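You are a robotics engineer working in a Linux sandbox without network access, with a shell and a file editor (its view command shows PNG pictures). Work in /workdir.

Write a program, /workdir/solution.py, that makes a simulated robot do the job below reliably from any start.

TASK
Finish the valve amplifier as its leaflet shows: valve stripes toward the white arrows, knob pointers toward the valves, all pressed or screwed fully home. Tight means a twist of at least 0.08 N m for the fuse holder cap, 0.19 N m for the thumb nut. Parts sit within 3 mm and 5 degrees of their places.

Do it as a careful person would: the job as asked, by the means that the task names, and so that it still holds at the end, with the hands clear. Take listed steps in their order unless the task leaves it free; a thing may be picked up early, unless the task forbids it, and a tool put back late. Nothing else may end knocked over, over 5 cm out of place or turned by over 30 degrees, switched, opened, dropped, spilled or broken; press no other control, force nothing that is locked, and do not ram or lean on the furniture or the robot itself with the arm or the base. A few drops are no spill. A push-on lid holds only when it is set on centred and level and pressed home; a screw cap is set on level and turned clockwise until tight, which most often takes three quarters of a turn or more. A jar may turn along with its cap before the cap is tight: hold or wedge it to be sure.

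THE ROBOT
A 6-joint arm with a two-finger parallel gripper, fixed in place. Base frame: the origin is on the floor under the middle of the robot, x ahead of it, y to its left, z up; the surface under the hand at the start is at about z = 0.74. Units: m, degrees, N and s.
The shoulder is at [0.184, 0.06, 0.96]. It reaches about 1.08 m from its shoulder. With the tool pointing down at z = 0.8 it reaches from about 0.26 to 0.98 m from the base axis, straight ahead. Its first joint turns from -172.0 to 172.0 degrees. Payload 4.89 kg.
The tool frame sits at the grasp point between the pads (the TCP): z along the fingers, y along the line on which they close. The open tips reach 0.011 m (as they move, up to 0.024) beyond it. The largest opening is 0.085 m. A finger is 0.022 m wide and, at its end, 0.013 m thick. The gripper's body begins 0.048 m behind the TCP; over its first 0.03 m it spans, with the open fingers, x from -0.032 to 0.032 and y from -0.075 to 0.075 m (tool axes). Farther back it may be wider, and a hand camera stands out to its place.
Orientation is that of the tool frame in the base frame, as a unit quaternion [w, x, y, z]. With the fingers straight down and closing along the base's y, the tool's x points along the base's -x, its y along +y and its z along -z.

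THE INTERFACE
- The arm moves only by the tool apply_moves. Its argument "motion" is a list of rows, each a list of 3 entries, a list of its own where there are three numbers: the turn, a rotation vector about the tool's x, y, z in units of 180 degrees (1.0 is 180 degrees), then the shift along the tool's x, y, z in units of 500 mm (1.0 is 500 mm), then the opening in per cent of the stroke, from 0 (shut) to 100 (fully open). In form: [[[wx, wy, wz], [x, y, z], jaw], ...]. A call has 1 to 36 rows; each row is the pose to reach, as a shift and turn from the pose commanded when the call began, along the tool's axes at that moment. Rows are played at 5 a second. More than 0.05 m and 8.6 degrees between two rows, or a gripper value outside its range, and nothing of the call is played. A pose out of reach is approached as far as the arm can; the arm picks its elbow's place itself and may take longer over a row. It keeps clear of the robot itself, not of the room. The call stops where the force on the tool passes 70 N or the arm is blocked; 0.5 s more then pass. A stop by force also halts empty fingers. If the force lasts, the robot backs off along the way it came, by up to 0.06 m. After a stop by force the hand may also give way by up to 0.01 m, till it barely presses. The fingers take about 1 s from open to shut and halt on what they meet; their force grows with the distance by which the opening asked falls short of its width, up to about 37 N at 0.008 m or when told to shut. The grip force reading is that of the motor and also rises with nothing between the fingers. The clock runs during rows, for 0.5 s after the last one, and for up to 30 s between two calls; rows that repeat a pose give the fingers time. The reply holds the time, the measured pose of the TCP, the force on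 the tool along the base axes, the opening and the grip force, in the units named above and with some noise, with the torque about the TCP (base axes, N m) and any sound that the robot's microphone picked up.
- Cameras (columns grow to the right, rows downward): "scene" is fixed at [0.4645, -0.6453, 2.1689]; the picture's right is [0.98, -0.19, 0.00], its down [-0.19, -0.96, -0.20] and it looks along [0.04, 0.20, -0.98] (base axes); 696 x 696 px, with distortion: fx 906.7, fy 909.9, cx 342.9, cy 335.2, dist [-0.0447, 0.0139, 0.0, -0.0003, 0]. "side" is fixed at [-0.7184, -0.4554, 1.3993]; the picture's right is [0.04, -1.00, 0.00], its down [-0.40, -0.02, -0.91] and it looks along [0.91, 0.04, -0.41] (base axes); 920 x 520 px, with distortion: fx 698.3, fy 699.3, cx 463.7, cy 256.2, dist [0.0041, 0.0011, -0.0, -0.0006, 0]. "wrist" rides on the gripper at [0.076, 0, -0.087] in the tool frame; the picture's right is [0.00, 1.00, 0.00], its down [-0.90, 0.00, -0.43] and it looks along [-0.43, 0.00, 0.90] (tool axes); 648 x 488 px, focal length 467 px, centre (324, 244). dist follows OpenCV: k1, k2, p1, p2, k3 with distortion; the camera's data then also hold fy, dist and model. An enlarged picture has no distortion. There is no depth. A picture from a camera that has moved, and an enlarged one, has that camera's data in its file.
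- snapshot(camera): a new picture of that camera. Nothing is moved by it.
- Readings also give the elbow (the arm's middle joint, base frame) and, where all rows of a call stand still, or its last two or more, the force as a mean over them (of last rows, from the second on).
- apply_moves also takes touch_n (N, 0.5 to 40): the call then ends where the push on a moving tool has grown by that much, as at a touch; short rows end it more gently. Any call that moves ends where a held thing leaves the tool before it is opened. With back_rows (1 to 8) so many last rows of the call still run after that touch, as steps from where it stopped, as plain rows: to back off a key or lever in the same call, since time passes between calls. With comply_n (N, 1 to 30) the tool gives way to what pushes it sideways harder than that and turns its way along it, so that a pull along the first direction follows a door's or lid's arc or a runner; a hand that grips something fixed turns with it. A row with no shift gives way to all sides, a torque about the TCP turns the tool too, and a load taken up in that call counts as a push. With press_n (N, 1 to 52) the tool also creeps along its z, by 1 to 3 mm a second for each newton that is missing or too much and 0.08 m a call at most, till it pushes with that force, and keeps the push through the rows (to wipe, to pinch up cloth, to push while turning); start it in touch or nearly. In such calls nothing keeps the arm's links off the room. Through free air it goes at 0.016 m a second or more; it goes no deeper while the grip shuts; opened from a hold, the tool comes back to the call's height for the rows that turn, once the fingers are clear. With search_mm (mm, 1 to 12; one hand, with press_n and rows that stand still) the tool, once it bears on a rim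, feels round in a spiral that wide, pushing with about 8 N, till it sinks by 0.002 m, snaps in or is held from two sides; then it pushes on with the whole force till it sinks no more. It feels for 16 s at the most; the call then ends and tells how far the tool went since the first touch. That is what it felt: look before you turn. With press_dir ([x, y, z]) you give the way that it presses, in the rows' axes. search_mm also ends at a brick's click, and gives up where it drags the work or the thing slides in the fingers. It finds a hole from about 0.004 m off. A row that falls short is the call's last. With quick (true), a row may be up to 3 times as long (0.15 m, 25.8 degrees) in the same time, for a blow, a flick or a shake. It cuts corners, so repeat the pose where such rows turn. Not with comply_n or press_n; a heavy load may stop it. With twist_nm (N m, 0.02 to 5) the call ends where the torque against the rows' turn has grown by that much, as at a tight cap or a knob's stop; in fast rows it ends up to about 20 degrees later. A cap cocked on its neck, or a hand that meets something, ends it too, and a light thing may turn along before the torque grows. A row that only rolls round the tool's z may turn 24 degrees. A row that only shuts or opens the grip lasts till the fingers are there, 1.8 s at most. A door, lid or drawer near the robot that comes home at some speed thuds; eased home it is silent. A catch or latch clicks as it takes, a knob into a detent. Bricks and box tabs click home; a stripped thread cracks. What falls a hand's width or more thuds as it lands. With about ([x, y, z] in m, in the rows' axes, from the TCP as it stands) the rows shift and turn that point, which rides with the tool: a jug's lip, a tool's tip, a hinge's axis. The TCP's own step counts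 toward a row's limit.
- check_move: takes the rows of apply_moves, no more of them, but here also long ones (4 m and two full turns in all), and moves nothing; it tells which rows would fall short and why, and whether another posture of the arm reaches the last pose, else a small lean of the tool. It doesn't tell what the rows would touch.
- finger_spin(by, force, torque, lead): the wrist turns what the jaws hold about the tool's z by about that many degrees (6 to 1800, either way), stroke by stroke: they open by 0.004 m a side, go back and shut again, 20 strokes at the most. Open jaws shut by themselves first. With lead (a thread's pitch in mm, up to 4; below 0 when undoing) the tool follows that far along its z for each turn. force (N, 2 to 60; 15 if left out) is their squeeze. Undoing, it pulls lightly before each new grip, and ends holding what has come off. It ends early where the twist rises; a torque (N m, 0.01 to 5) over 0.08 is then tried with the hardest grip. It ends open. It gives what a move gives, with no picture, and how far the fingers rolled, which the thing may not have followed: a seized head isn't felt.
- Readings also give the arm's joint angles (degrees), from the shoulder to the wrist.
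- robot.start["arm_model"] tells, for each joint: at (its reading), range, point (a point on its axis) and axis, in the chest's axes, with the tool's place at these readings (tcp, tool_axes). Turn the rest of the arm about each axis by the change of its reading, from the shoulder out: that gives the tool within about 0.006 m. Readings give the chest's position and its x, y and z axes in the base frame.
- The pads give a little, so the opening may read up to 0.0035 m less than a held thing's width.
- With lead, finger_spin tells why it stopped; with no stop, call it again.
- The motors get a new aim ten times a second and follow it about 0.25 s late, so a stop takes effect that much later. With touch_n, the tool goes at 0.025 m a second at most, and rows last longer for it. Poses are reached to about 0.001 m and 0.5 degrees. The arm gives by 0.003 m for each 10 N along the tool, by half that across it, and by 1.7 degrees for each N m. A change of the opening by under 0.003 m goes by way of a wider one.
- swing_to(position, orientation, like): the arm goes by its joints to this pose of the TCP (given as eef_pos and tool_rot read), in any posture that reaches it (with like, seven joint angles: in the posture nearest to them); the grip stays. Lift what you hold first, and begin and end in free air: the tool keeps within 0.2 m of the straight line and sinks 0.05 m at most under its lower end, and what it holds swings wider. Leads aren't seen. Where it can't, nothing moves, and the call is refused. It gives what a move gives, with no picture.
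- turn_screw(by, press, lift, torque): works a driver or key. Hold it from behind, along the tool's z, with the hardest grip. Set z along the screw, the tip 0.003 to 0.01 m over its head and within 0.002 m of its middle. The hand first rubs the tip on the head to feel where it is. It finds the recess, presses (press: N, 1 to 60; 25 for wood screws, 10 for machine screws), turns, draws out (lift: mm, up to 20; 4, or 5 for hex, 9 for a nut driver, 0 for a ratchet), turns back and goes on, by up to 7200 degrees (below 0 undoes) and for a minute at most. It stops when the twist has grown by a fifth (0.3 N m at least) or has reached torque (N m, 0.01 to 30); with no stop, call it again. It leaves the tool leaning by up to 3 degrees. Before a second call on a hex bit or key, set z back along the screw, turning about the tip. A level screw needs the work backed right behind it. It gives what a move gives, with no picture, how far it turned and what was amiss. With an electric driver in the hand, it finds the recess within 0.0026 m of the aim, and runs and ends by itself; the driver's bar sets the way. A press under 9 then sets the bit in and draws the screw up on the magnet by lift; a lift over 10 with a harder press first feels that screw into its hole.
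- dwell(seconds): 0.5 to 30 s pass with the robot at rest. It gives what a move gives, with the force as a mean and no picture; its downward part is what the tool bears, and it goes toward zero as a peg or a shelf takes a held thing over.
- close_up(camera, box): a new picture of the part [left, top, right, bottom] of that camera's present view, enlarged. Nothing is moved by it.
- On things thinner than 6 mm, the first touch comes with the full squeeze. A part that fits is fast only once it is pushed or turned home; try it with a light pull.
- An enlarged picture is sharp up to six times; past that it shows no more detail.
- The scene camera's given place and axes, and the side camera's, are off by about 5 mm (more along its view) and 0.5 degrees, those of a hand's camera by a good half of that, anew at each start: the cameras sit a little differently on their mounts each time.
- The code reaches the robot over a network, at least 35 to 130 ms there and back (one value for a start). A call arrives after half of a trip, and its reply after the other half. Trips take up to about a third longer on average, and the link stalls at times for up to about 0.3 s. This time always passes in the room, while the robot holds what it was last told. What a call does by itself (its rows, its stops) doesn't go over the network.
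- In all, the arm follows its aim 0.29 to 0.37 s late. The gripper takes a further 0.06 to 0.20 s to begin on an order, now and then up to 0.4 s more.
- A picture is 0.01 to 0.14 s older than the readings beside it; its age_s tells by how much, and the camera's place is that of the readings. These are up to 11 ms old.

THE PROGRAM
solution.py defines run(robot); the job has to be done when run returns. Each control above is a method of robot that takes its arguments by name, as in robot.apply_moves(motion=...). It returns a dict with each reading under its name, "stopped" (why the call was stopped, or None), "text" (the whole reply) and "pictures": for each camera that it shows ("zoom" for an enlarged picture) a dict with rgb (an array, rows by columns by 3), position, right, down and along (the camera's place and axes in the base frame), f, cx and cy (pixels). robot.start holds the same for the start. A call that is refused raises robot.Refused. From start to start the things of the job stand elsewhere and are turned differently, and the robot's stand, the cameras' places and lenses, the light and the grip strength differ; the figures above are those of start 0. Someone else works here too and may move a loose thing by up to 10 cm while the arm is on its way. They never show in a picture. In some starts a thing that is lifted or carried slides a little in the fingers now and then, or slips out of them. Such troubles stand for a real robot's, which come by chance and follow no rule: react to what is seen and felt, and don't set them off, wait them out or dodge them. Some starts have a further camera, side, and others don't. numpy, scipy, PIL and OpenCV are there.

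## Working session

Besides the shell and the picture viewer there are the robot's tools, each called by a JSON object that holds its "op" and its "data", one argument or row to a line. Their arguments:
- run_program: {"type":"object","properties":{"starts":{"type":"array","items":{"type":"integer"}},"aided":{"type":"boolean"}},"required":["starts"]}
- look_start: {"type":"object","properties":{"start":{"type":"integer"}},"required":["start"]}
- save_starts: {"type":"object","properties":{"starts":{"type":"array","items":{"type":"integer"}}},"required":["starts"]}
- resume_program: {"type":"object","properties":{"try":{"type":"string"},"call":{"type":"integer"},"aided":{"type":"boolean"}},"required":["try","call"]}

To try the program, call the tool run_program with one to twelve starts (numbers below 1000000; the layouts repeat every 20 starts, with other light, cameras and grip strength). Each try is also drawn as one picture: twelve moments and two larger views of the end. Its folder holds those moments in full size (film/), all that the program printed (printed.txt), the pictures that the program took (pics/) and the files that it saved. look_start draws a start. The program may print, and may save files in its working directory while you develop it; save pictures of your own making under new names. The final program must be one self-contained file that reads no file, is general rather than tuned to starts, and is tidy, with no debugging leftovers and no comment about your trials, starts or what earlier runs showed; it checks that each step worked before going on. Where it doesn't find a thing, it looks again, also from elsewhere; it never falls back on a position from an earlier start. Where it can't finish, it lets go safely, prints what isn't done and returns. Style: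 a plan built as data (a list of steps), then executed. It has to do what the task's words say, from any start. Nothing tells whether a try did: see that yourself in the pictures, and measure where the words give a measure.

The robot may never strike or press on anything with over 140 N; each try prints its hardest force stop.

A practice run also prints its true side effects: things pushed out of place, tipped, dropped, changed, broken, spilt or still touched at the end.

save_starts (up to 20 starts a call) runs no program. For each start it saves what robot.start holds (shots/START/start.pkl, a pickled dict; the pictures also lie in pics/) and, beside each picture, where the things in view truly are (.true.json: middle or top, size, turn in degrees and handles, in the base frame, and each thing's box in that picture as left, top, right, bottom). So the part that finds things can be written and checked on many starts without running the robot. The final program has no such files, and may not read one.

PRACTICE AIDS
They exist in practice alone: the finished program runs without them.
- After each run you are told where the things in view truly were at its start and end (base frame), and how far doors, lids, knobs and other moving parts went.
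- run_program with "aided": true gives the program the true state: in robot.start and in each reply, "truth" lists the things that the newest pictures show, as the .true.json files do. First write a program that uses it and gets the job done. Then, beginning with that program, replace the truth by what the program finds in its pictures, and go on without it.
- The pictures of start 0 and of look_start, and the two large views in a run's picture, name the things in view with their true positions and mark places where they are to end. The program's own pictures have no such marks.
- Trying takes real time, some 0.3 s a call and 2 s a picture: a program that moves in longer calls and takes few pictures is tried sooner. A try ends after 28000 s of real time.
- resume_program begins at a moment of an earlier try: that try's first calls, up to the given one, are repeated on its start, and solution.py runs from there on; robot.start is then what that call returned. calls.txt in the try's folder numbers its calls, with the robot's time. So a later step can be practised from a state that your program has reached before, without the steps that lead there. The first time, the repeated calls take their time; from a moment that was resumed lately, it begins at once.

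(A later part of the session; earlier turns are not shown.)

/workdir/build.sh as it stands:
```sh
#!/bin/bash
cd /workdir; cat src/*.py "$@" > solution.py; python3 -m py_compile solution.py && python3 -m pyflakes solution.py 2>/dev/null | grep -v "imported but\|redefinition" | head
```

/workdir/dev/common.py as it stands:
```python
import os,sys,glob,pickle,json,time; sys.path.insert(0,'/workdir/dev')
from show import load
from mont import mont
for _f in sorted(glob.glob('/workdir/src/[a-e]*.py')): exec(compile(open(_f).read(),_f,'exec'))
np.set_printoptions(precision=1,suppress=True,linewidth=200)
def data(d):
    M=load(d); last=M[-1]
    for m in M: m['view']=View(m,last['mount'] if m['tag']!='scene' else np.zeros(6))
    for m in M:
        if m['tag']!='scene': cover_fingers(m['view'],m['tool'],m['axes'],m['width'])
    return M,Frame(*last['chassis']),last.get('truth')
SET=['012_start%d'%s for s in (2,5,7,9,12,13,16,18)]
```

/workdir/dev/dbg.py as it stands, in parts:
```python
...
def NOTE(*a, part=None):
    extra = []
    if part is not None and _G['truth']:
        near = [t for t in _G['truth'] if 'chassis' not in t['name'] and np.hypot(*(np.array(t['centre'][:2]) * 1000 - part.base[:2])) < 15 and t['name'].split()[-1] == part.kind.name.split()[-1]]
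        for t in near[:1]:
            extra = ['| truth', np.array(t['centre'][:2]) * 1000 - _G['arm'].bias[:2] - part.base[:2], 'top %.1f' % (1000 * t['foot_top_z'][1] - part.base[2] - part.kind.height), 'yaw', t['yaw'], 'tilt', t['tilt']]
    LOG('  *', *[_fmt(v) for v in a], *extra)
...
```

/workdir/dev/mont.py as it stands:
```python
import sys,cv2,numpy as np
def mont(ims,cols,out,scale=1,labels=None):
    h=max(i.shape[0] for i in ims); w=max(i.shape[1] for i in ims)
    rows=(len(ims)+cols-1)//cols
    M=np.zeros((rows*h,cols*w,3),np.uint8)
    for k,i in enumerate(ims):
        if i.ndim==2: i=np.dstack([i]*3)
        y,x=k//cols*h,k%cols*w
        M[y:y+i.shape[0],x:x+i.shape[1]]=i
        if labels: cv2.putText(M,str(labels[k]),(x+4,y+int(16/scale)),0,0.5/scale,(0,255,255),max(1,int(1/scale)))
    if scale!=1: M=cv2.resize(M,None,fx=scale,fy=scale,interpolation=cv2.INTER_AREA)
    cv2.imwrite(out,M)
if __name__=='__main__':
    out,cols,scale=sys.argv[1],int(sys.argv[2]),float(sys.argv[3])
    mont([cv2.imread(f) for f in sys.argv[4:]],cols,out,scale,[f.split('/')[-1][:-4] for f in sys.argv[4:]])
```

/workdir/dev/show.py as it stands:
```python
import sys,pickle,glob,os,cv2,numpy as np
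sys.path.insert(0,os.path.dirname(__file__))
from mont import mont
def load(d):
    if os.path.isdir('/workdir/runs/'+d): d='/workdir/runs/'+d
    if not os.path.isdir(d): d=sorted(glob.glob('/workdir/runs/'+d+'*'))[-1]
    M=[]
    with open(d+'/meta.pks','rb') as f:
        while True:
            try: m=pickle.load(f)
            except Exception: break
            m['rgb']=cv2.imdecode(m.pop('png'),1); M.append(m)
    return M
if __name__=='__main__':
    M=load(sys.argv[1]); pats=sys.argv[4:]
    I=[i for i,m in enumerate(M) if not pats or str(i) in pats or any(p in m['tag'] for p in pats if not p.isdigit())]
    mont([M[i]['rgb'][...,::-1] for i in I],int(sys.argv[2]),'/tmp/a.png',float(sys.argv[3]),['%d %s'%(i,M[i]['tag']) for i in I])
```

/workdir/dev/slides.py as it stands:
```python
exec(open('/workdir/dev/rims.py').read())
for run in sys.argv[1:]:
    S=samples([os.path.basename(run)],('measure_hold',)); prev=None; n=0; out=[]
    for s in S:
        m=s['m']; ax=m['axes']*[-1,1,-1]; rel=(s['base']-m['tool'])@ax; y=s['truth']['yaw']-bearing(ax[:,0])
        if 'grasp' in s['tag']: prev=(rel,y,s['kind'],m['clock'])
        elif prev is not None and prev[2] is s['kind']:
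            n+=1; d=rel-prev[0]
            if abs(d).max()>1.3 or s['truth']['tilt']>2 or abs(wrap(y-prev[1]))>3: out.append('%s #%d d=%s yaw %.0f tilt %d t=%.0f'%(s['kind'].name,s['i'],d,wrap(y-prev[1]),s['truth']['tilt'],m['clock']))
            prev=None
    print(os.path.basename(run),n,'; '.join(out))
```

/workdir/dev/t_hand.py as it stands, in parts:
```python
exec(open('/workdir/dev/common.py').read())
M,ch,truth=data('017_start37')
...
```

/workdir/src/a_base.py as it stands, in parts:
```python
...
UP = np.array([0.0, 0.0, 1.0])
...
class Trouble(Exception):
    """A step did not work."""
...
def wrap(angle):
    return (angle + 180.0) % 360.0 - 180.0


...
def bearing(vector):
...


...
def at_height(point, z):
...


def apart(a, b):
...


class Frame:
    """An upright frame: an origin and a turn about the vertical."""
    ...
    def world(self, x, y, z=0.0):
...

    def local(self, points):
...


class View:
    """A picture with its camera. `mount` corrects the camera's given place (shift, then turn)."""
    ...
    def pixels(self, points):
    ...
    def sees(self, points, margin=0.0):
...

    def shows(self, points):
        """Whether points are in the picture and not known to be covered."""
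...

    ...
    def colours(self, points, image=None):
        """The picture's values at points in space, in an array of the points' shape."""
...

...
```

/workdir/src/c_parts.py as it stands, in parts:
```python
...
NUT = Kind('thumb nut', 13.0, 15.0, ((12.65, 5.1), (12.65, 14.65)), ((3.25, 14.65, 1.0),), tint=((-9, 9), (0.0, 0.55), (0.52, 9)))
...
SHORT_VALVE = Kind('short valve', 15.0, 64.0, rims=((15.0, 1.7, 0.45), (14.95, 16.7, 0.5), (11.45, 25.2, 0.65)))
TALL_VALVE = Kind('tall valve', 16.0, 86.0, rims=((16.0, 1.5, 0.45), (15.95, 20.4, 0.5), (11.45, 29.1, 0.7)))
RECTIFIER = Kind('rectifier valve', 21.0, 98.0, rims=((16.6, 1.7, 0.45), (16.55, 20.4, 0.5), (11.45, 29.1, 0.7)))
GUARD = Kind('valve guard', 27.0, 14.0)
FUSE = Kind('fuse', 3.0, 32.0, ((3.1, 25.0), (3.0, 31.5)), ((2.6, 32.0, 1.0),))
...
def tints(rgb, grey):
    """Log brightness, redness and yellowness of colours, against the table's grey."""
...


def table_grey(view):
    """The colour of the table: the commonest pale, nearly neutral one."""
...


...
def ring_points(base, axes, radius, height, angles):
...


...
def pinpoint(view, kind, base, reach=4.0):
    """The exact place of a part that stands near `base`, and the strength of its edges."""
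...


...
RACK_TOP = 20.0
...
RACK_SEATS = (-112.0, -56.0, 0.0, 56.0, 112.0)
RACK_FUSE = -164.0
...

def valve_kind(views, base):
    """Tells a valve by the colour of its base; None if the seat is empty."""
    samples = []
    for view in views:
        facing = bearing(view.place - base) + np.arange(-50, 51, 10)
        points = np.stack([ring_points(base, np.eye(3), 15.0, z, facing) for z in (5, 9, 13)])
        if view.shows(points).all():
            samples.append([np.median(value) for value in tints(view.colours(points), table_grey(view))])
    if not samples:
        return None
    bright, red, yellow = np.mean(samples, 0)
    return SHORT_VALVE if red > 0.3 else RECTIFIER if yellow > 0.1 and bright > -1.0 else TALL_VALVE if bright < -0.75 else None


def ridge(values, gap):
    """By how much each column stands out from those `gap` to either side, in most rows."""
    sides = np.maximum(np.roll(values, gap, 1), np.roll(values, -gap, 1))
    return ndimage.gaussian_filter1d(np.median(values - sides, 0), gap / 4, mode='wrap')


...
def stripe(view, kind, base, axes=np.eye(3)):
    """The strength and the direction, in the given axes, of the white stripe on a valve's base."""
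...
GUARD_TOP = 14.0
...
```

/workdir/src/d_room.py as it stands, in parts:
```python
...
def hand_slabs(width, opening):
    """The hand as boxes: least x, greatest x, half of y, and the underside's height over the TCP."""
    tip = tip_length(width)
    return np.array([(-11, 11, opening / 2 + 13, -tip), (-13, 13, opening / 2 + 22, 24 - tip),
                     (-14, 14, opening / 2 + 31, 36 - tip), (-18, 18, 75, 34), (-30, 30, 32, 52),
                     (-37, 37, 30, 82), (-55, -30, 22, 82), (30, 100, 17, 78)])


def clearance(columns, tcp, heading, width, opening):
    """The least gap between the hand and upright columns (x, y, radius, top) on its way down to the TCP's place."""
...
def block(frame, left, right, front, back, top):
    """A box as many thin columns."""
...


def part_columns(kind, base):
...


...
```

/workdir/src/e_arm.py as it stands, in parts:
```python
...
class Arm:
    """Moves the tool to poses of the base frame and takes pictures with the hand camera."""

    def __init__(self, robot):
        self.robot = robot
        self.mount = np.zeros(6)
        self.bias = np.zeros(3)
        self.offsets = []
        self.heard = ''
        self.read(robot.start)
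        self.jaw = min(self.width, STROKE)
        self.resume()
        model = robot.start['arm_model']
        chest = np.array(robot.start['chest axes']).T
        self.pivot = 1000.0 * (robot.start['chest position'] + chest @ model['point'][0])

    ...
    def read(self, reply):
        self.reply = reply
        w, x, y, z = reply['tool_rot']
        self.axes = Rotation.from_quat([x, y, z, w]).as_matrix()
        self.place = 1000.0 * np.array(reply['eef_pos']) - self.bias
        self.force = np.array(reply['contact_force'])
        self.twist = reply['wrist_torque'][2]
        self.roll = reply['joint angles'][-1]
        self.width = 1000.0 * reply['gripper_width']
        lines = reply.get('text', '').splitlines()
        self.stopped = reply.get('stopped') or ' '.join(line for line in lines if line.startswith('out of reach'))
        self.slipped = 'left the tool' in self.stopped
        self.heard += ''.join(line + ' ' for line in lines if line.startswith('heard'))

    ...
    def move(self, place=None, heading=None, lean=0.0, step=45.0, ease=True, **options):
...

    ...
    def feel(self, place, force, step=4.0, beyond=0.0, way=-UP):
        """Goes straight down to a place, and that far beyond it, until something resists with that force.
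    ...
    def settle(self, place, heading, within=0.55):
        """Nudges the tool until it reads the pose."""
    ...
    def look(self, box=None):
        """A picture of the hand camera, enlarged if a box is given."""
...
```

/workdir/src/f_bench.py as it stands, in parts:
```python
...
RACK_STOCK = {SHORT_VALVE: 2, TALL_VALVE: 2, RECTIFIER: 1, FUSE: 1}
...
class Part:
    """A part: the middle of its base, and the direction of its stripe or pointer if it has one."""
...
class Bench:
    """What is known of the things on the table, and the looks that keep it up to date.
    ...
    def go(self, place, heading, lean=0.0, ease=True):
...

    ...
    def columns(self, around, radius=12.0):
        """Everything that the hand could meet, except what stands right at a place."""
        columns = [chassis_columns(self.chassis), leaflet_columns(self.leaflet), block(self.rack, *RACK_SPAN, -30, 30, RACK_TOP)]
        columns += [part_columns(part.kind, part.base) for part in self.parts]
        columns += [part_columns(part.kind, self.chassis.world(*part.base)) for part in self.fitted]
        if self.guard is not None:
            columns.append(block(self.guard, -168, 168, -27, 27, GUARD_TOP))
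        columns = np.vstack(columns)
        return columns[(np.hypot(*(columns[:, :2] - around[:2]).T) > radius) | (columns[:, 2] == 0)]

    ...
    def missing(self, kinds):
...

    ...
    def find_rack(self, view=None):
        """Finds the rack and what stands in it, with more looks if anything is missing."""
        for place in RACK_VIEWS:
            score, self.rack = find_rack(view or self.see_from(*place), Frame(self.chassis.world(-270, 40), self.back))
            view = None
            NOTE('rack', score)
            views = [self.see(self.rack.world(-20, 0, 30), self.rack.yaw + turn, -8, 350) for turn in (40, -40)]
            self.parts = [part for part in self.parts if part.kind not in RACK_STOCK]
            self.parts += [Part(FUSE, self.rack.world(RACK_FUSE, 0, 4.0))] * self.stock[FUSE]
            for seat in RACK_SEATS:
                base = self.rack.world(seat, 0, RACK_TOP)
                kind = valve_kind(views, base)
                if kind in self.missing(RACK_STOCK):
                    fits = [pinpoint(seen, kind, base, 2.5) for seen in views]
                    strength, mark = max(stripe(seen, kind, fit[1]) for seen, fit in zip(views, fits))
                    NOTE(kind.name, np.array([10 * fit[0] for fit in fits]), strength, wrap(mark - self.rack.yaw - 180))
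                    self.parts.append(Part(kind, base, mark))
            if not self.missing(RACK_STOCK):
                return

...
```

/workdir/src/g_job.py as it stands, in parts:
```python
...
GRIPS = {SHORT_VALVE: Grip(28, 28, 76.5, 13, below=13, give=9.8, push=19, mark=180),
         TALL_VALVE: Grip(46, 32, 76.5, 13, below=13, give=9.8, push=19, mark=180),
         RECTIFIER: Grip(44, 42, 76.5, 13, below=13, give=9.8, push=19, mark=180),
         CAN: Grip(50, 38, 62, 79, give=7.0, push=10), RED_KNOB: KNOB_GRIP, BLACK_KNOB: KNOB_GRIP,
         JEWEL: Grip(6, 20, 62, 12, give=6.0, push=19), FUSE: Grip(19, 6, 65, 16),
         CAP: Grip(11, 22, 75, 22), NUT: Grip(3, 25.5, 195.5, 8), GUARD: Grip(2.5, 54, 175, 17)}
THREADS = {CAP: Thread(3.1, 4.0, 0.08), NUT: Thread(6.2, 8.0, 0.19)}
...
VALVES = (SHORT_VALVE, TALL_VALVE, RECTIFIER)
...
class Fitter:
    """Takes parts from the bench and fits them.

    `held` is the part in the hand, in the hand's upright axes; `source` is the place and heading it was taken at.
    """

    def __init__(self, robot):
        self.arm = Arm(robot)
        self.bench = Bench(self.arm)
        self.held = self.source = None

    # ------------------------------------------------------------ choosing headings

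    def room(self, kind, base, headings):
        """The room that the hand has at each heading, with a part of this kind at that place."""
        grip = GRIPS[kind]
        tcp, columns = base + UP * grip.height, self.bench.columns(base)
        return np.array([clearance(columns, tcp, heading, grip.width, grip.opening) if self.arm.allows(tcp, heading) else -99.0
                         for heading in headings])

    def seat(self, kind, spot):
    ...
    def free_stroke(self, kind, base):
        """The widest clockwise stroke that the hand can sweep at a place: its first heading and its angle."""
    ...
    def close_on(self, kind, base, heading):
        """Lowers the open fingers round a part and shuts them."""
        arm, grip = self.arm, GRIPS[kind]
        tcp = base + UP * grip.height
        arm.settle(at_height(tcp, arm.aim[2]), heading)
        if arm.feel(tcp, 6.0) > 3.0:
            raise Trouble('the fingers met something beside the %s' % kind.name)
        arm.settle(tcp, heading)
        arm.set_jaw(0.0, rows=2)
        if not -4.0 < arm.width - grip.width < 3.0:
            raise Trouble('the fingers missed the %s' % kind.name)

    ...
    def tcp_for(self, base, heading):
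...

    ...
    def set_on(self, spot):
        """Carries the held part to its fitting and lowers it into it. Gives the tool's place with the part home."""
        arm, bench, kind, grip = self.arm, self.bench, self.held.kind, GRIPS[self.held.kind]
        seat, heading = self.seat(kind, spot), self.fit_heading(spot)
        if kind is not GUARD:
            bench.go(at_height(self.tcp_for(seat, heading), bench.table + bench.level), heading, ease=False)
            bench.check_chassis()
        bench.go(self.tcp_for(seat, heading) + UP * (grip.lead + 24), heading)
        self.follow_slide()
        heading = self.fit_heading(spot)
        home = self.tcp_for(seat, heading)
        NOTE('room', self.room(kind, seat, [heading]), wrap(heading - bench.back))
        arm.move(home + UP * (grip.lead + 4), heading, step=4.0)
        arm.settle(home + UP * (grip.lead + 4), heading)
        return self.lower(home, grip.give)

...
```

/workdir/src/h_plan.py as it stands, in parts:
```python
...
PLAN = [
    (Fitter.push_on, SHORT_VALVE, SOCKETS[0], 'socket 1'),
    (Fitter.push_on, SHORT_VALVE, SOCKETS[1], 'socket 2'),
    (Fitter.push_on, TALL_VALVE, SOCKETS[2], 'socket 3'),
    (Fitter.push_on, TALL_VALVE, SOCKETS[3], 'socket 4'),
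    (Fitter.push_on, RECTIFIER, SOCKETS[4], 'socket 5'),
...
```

View /tmp/a.png

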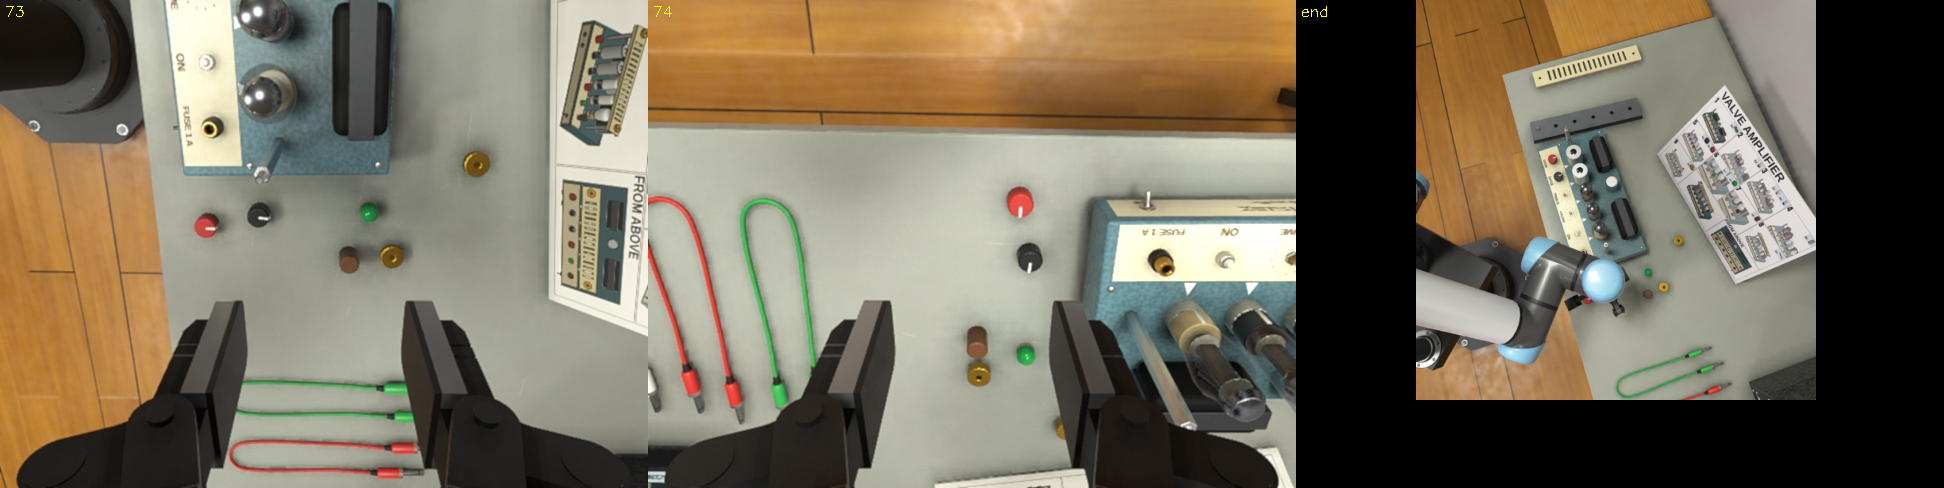

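```bash
cd /workdir && cat > dev/t_side.py <<'EOF'
exec(open('/workdir/dev/common.py').read())
out=[];names=[]
for s in range(20):
    st=pickle.load(open('/workdir/shots/%d/start.pkl'%s,'rb'))
    if 'side' not in st['pictures']: continue
    v=View(st['pictures']['side']); tcp=1000*np.array(st['eef_pos']); w,x,y,z=st['tool_rot']; ax=Rotation.from_quat([x,y,z,w]).as_matrix()
    if not v.sees(tcp+UP*200): continue
    sight=(tcp-v.place); right=np.cross(sight,UP); right/=np.linalg.norm(right)
    a,b=np.meshgrid(np.arange(-170,170,0.75),np.arange(330,-40,-0.75))
    im=np.clip(v.colours(tcp+a[...,None]*right+b[...,None]*UP)*1.3,0,255).astype(np.uint8)[...,::-1].copy()
    for k in range(0,300,50): cv2.putText(im,'- %d'%k,(0,int((330-k)/0.75)+3),0,0.4,(0,0,255))
    for k in range(-150,151,50): cv2.putText(im,'|%d'%k,(int((170+k)/0.75),485),0,0.4,(0,0,255))
    out.append(im); names.append('%d right=%s el %.0f'%(s,np.round(right@ax,1)[:2],np.degrees(np.arcsin(-sight[2]/np.linalg.norm(sight)))))
print(names)
mont(out[:8],4,'/tmp/a.png',1.0,names)
EOF
python3 dev/t_side.py
```

```text
['0 right=[-0. -1.] el 17', '15 right=[-0.3 -1. ] el 6']
```

View /tmp/a.png

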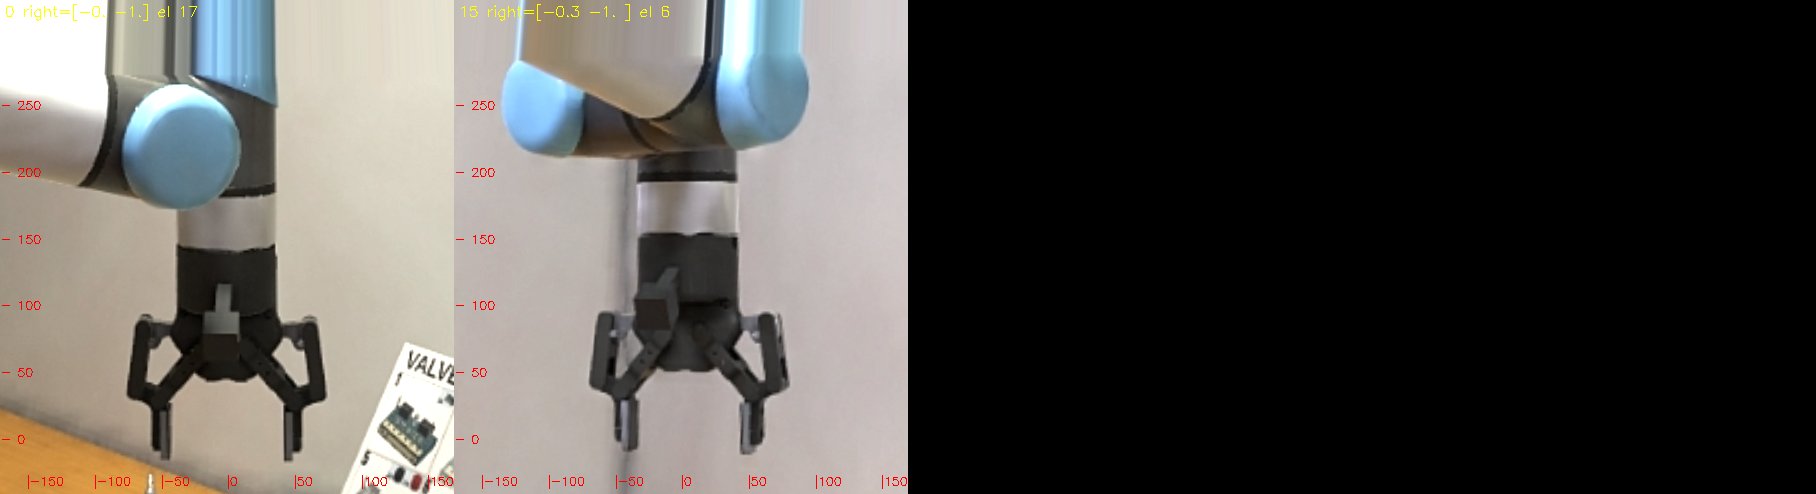

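```bash
cd /workdir && awk '$0 ~ / 49[0-9]\.| 50[0-4]\./' runs/017_start37/calls.txt | cut -c1-110; cat > dev/x_probe.py <<'EOF'

def run(robot):
    arm = Arm(robot); ch = Frame([433, -350, 740], -134); arm.jaw = 36
    p0, h0 = arm.place.copy(), arm.heading
    print('start', ch.local(p0), h0)
    first = True
    for dx, dy, dh, jaw in ((0, 0, 0, 36), (3, 0, 0, 36), (6, 0, 0, 36), (0, -4, 0, 36), (0, 4, 0, 36), (0, 0, 0, 30), (0, 0, 0, 44), (0, 0, 10, 36), (0, 0, -10, 36), (0, 0, 30, 36)):
        arm.jaw = jaw
        p = at_height(p0 + ch.axes @ [dx, dy, 0], 740 + 62)
        arm.move(at_height(arm.aim, p[2])); arm.move(p, h0 + dh); arm.settle(p, h0 + dh)
        arm.feel(at_height(p, 740 + 36), 6.0, 2.0)
        r = robot.dwell(seconds=1)
        print(dx, dy, dh, jaw, ch.local(arm.place), np.array(r['contact_force']) @ ch.axes, np.array(r['wrist_torque']) @ ch.axes * 1000, arm.width)
        if first:
            first = False
            arm.move(arm.aim - UP * 3, step=1, ease=False); r = robot.dwell(seconds=1); print('pressed', ch.local(arm.place), np.array(r['contact_force']) @ ch.axes, np.array(r['wrist_torque']) @ ch.axes * 1000, arm.width)
            v = View(robot.snapshot(camera='scene')['pictures']['scene']); c = v.pixels(arm.place + UP * 60)
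            z = robot.close_up(camera='scene', box=[int(c[0] - 90), int(c[1] - 90), int(c[0] + 90), int(c[1] + 90)])['pictures']['zoom']
            cv2.imwrite('my_scene.png', z['rgb'][..., ::-1]); cv2.imwrite('my_wrist.png', arm.look().rgb[..., ::-1])
EOF
cat > /tmp/pre.py <<'EOF'

np.set_printoptions(precision=1, suppress=True, linewidth=200)
EOF
./build.sh /tmp/pre.py dev/x_probe.py
```

```text
245 490.0 s apply_moves
246 490.0 s close_up
247 495.5 s apply_moves
248 495.6 s close_up
249 496.6 s apply_moves
250 497.5 s apply_moves
251 498.4 s apply_moves
252 499.3 s apply_moves
253 500.3 s apply_moves
254 501.2 s apply_moves
255 502.5 s apply_moves
256 503.7 s apply_moves
257 504.8 s apply_moves
```

```bash
cd /workdir && python3 - <<'EOF'
import pickle
st=pickle.load(open('shots/17/start.pkl','rb'))
import numpy as np
m=st['arm_model']
s=open('dev/x_probe.py').read()
s=s.replace("    arm = Arm(robot);","    robot.start.setdefault('arm_model', {'point': [%r]})\n    arm = Arm(robot);"%([float(v) for v in m['point'][0]],))
open('dev/x_probe.py','w').write(s)
EOF
./build.sh /tmp/pre.py dev/x_probe.py
```

```text
(no output)
```

{"op": "resume_program", "data": {
  "try": "017_start37",
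  "call": 254
}}

```text
start 37: the program ran to its end; ended at 607 s after 64 calls; force stops 0; side effects: none; picture: runs/018_start37/film.png
truly, at the start (base frame, m): amplifier chassis middle [0.436, -0.354, 0.841], turned -134.0 degrees; fuse middle [0.556, -0.118, 0.76], turned -138.0 degrees; valve guard middle [0.812, -0.141, 0.747], turned -46.0 degrees; short preamp valve middle [0.59, -0.157, 0.785], turned -123.0 degrees; valve shield can middle [0.389, -0.639, 0.782], turned -121.0 degrees; short preamp valve middle [0.664, -0.241, 0.785], turned -158.0 degrees; valve shield can middle [0.239, -0.683, 0.782], turned -145.0 degrees; tall power valve middle [0.627, -0.199, 0.796], turned -163.0 degrees; tall power valve middle [0.739, -0.325, 0.796], turned -128.0 degrees; bulbous rectifier valve middle [0.701, -0.283, 0.802], turned -108.0 degrees; pointer knob middle [0.201, -0.469, 0.749], turned -136.0 degrees; pointer knob middle [0.198, -0.604, 0.749], turned -131.0 degrees; pointer knob middle [0.249, -0.5, 0.749], turned -139.0 degrees; pointer knob middle [0.207, -0.535, 0.749], turned -98.0 degrees; lamp jewel middle [0.336, -0.58, 0.75], turned -103.0 degrees; fuse holder cap middle [0.284, -0.602, 0.755], turned -125.0 degrees
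truly, at the end (base frame, m): amplifier chassis middle [0.436, -0.354, 0.841], turned -134.0 degrees; fuse middle [0.556, -0.118, 0.76], turned -138.0 degrees; valve guard middle [0.812, -0.141, 0.747], turned -46.0 degrees; short preamp valve middle [0.504, -0.275, 0.842], turned -135.0 degrees; valve shield can middle [0.468, -0.313, 0.844], turned -175.0 degrees; short preamp valve middle [0.468, -0.313, 0.841], turned -134.0 degrees; valve shield can middle [0.504, -0.275, 0.844], turned -56.0 degrees; tall power valve middle [0.433, -0.35, 0.853], turned -134.0 degrees; tall power valve middle [0.397, -0.388, 0.852], turned -135.0 degrees; bulbous rectifier valve middle [0.361, -0.426, 0.859], turned -134.0 degrees; pointer knob middle [0.201, -0.469, 0.749], turned -136.0 degrees; pointer knob middle [0.445, -0.255, 0.815], turned -134.0 degrees; pointer knob middle [0.249, -0.5, 0.749], turned -139.0 degrees; pointer knob middle [0.481, -0.217, 0.816], turned -136.0 degrees; lamp jewel middle [0.336, -0.58, 0.75], turned -103.0 degrees; fuse holder cap middle [0.284, -0.602, 0.755], turned -125.0 degrees
start [235.1 -28.2  57.9] -33.93638941312573
0 0 0 36 [236.5 -28.   44.5] [ 2.7 -0.5 -0.5] [ 13.6 -28.5 -30. ] 36.2
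pressed [236.8 -28.   42.1] [ 1.  -0.3 -0.5] [14.6 28.  10. ] 36.6
3 0 0 36 [238.1 -28.8  36. ] [-0.6  0.4  0.4] [ -7.4 -21.1 -30. ] 36.6
6 0 0 36 [241.  -29.2  35.9] [ 0.6  0.6 -0.6] [-21.8 -35.    0. ] 36.6
0 -4 0 36 [235.5 -31.8  48.6] [ 2.6 -0.8  0.6] [-19.6  92.3  50. ] 36.6
0 4 0 36 [235.6 -24.6  48.7] [2.6 0.8 0.5] [-13.4  42.7 -60. ] 36.4
0 0 0 30 [234.9 -28.4  35.7] [-0.4  0.1 -0.6] [-13.9  14.4  20. ] 30.4
0 0 0 44 [235.7 -27.9  47.6] [1.3 0.3 1.8] [-33.3 120.8 -10. ] 44.5
0 0 10 36 [234.9 -28.2  35.7] [ 0.1  0.6 -0.1] [ 35.2  -7.7 -10. ] 36.4
0 0 -10 36 [236.2 -28.1  47.9] [5.  0.2 0.5] [-26.1 127.8   0. ] 36.1
0 0 30 36 [234.9 -28.6  36.1] [ 0.   0.6 -0.5] [-49.9 -20.3 -20. ] 36.5
```

```bash
cd /workdir && python3 - <<'EOF'
import sys,cv2; sys.path.insert(0,'dev')
from mont import mont
mont([cv2.imread('runs/018_start37/my_%s.png'%n) for n in ('scene','wrist')],2,'/tmp/a.png',1.0,['a','b'])
EOF
```

```text
(no output)
```

View /tmp/a.png

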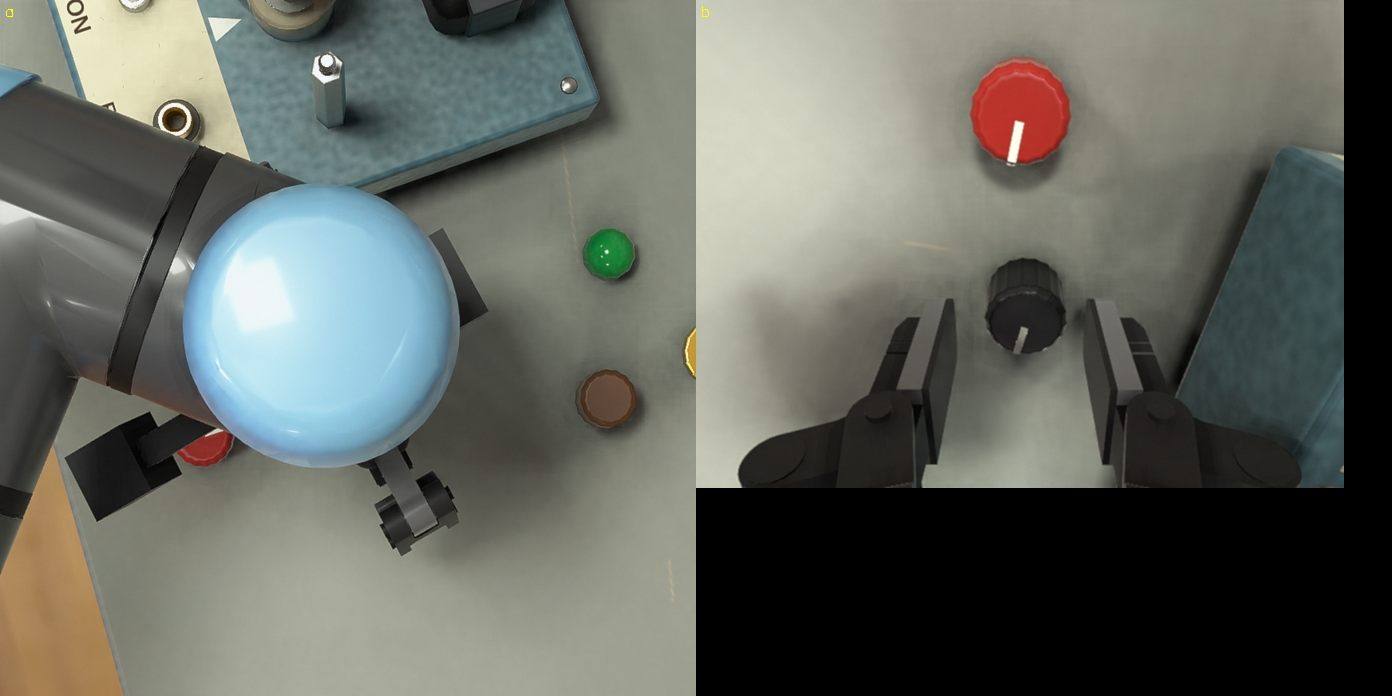

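```bash
cd /workdir && cat > dev/ed.py <<'EOF'
class Ed:
    def __init__(self,p): self.p='/workdir/src/'+p; self.s=open(self.p).read()
    def rep(self,a,b):
        assert self.s.count(a)==1,(self.s.count(a),a); self.s=self.s.replace(a,b); self.save()
    def between(self,a,b,new):
        i=self.s.index(a); j=self.s.index(b,i) if b else len(self.s); self.s=self.s[:i]+new+self.s[j:]; self.save()
    def save(self): open(self.p,'w').write(self.s)
EOF
cd dev && python3 - <<'EOF'
from ed import Ed
e=Ed('d_room.py')
e.rep('''(-14, 14, opening / 2 + 31, 36 - tip), (-18, 18, 75, 34), (-30, 30, 32, 52),
                     (-37''','''(-14, 14, opening / 2 + 31, 36 - tip), (-8, 8, min(opening / 2 + 38, 77), 35 - tip),
                     (-18, 18, 75, 34), (-30, 30, 32, 52), (-37''')
e=Ed('c_parts.py')
e.between('def valve_kind(','def ridge(','''def valve_kind(views, base):
    """Tells a valve by the colour of its base."""
    samples = []
    for view in views:
        facing = bearing(view.place - base) + np.arange(-50, 51, 10)
        points = np.stack([ring_points(base, np.eye(3), 15.0, z, facing) for z in (5, 9, 13)])
        if view.shows(points).all():
            samples.append([np.median(value) for value in tints(view.colours(points), table_grey(view))])
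    if not samples:
        return None
    _, red, yellow = np.mean(samples, 0)
    return SHORT_VALVE if red > 0.4 else RECTIFIER if red + yellow > 0.17 else TALL_VALVE


''')
e=Ed('f_bench.py')
e.rep('''        columns += [part_columns(part.kind, self.chassis.world(*part.base)) for part in self.fitted]
''','''        columns += [block(self.chassis, -168, 168, -27, 27, part.base[2] + GUARD_TOP) if part.kind is GUARD
                    else part_columns(part.kind, self.chassis.world(*part.base)) for part in self.fitted]
''')
e.between("            self.parts += [Part(FUSE, self.rack","            if not self.missing(RACK_STOCK)",'''            shifts = []
            for seat in RACK_SEATS:
                base = self.rack.world(seat, 0, RACK_TOP)
                kind = valve_kind(views, base)
                if kind in self.missing(RACK_STOCK):
                    fits = [pinpoint(seen, kind, base, 7.0) for seen in views]
                    score, found = max(fits, key=lambda fit: fit[0])
                    strength, mark = max(stripe(seen, kind, fit[1]) for seen, fit in zip(views, fits))
                    NOTE(kind.name, np.array([10 * fit[0] for fit in fits]), self.rack.local(found), strength, wrap(mark - self.rack.yaw - 180))
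                    if score > 0.38:
                        self.parts.append(Part(kind, found, mark))
                        shifts.append(found - base)
            if shifts:
                self.rack = Frame(self.rack.origin + np.median(shifts, 0), self.rack.yaw)
            self.parts += [Part(FUSE, self.rack.world(RACK_FUSE, 0, 4.0))] * self.stock[FUSE]
''')
e=Ed('g_job.py')
e.rep('''        return np.array([clearance(columns, tcp, heading, grip.width, grip.opening) if self.arm.allows(tcp, heading) else -99.0
                         for heading in headings])
''','''        room = np.array([clearance(columns, tcp, heading, grip.width, grip.opening) if self.arm.allows(tcp, heading) else -99.0
                         for heading in headings])
        for place, heading in self.blocked:
            if apart(place, base) < 10:
                room -= 20.0 * (abs(wrap(np.array(headings) - heading)) < 18)
        return room
''')
e.rep('''        self.held = self.source = None
''','''        self.held = self.source = None
        self.blocked = []
''')
e.rep('''`source` is the place and heading it was taken at.
''','''`source` is the place and heading it was taken at.
    `blocked` lists places and headings at which the hand met something unforeseen.
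''')
e.rep('''            raise Trouble('the fingers met''','''            self.blocked.append((base, heading))
            raise Trouble('the fingers met''')
e.rep('''            bench.go(at_height(self.tcp_for(seat, heading), bench.table + bench.level), heading, ease=False)
''','''            bench.go(at_height(seat, bench.table + bench.level), bench.back if kind is NUT else heading, ease=False)
''')
EOF
cd ..; python3 dev/slides.py runs/017_start* | cut -c1-400; grep -h "\* room\|\* stroke" runs/017_start31/log.txt | tr '\n' ' '; cat > dev/t_room.py <<'EOF'
exec(open('/workdir/dev/common.py').read())
for f in ('f_bench','g_job','h_plan'): exec(open('/workdir/src/%s.py'%f).read())
class A: 
    def allows(s,*a): return True
f=Fitter.__new__(Fitter); f.arm=A(); f.blocked=[]; b=f.bench=Bench(f.arm)
b.chassis=Frame([0,0,0],-90); b.rack=Frame([0,600,0],0); b.leaflet=Frame([600,0,0],-90)
for _,k,spot,_n in PLAN:
    H=np.arange(-90,91,15.) if GRIPS[k].mark is not None else np.arange(-180,180,15.)
    if k in VALVES: H=np.arange(-70,71,10.)
    print(k.name[:9],f.room(k,f.seat(k,spot),H).clip(-9,20).round().astype(int), f.free_stroke(k,f.seat(k,spot)-UP*THREADS[k].depth) if k in THREADS else '')
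    b.fitted.append(Part(k,np.array([*spot,GRIPS[k].seat])))
EOF
python3 dev/t_room.py
```

```text
017_start0 4 
017_start23 14 short valve #20 d=[ 1.9 -0.3  0.2] yaw 1 tilt 1 t=106; shield can #56 d=[-0.3 -0.3 -0.2] yaw 4 tilt 0 t=420
017_start25 14 
017_start27 3 
017_start31 14 tall valve #38 d=[ 0.   0.  -2.9] yaw -0 tilt 1 t=250
017_start32 14 
017_start34 13 
017_start35 14 fuse holder cap #100 d=[-0.8  0.3  2.3] yaw 12 tilt 0 t=710
017_start37 9 
017_start39 14 tall valve #32 d=[-0.8  1.3  0.1] yaw -0 tilt 0 t=203
  * room [3.4] -60.34   * room [5.6] 40.22   * room [5.7] -35.77   * room [6.1] -43.95   * room [4.8] -55.18   * room [9.] 90.00   * room [9.1] -55.00   * room [5.4] -14.21   * room [4.7] -14.45   * room [3.8] 15.56   * room [2.9] -15.28   * room [0.2] 25.00   * room [9.] 35.00   * stroke -132.50 35.00   * room [3.4] -132.50   * room [25.] -89.89   * stroke 175.00 327.50   * room [52.5] 172.50   * stroke 145.00 325.00   * room [24.] 145.00 short val [ 3  3 -1 -3 -1 -8 -9 -9 -9 -8 -1 -3 -1  4  7] 
short val [12 13 11  5 -2 -6 -6 -5 -6 -6 -2  5 11 13 13] 
tall valv [17 17 12  8  3  0  1  2  1  0  3  8 12 17 18] 
tall valv [10 11 10  3 -3 -9 -9 -8 -9 -9 -3  3 10 11 11] 
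rectifier [ 8  7  2  0 -3 -9 -9 -9 -9 -9 -3  0  2  7  8] 
shield ca [-9 -9 -1  0  4  8  9  8  4  0 -1 -9 -9 -9 -1  0  4  8  9  8  4  0 -1 -9] 
shield ca [-9 -9 -7  3 10  8  9  8  9  3 -6 -9 -9 -9 -7  3 10  8  9  8  9  3 -6 -9] 
red knob [-9 -9 -9  2 10  6 -4 -1 -2 -9 -9 -9 -9] 
black kno [-9 -9 -9 -9 -1  5  8  5 -1 -9 -9 -9 -9] 
black kno [-9 -9 -9 -9 -1  3  8  4  2 -9 -9 -9 -9] 
red knob [-8 -9 -9 -9  2  3  8  2  0 -9 -9 -9 -8] 
lamp jewe [-4  0 -1 -9 -9 -9 -9 -9 -9 -9  0  0  0  0 -1 -9 -9 -9 -9 -9 -9 -9 -4 -4] 
fuse [-5  6  6  6 -8 -9 -9 -9 -9 -9 -1  1 -1  4  6  6 -8 -9 -9 -9 -9 -9 -4 -9] 
fuse hold [-5  6  6  6 -8 -9 -9 -9 -9 -9 -1  1 -1  4  6  6 -8 -9 -9 -9 -9 -9 -4 -9] (np.float64(-132.5), np.float64(35.0))
valve gua [15 15 15 16 20 20 20 20 20 16 15 15 15 15 15 16 20 20 20 20 20 16 15 15] 
thumb nut [10 10 10 10 10 10 10 10 10 10 10 10 10 10 10 10 10 10 10 10 10 10 10 10] (np.float64(180.0), np.float64(360.0))
thumb nut [10 10 10 10 10 10 10 10 10 10 10 10 10 10 10 10 10 10 10 10 10 10 10 10] (np.float64(180.0), np.float64(360.0))
```

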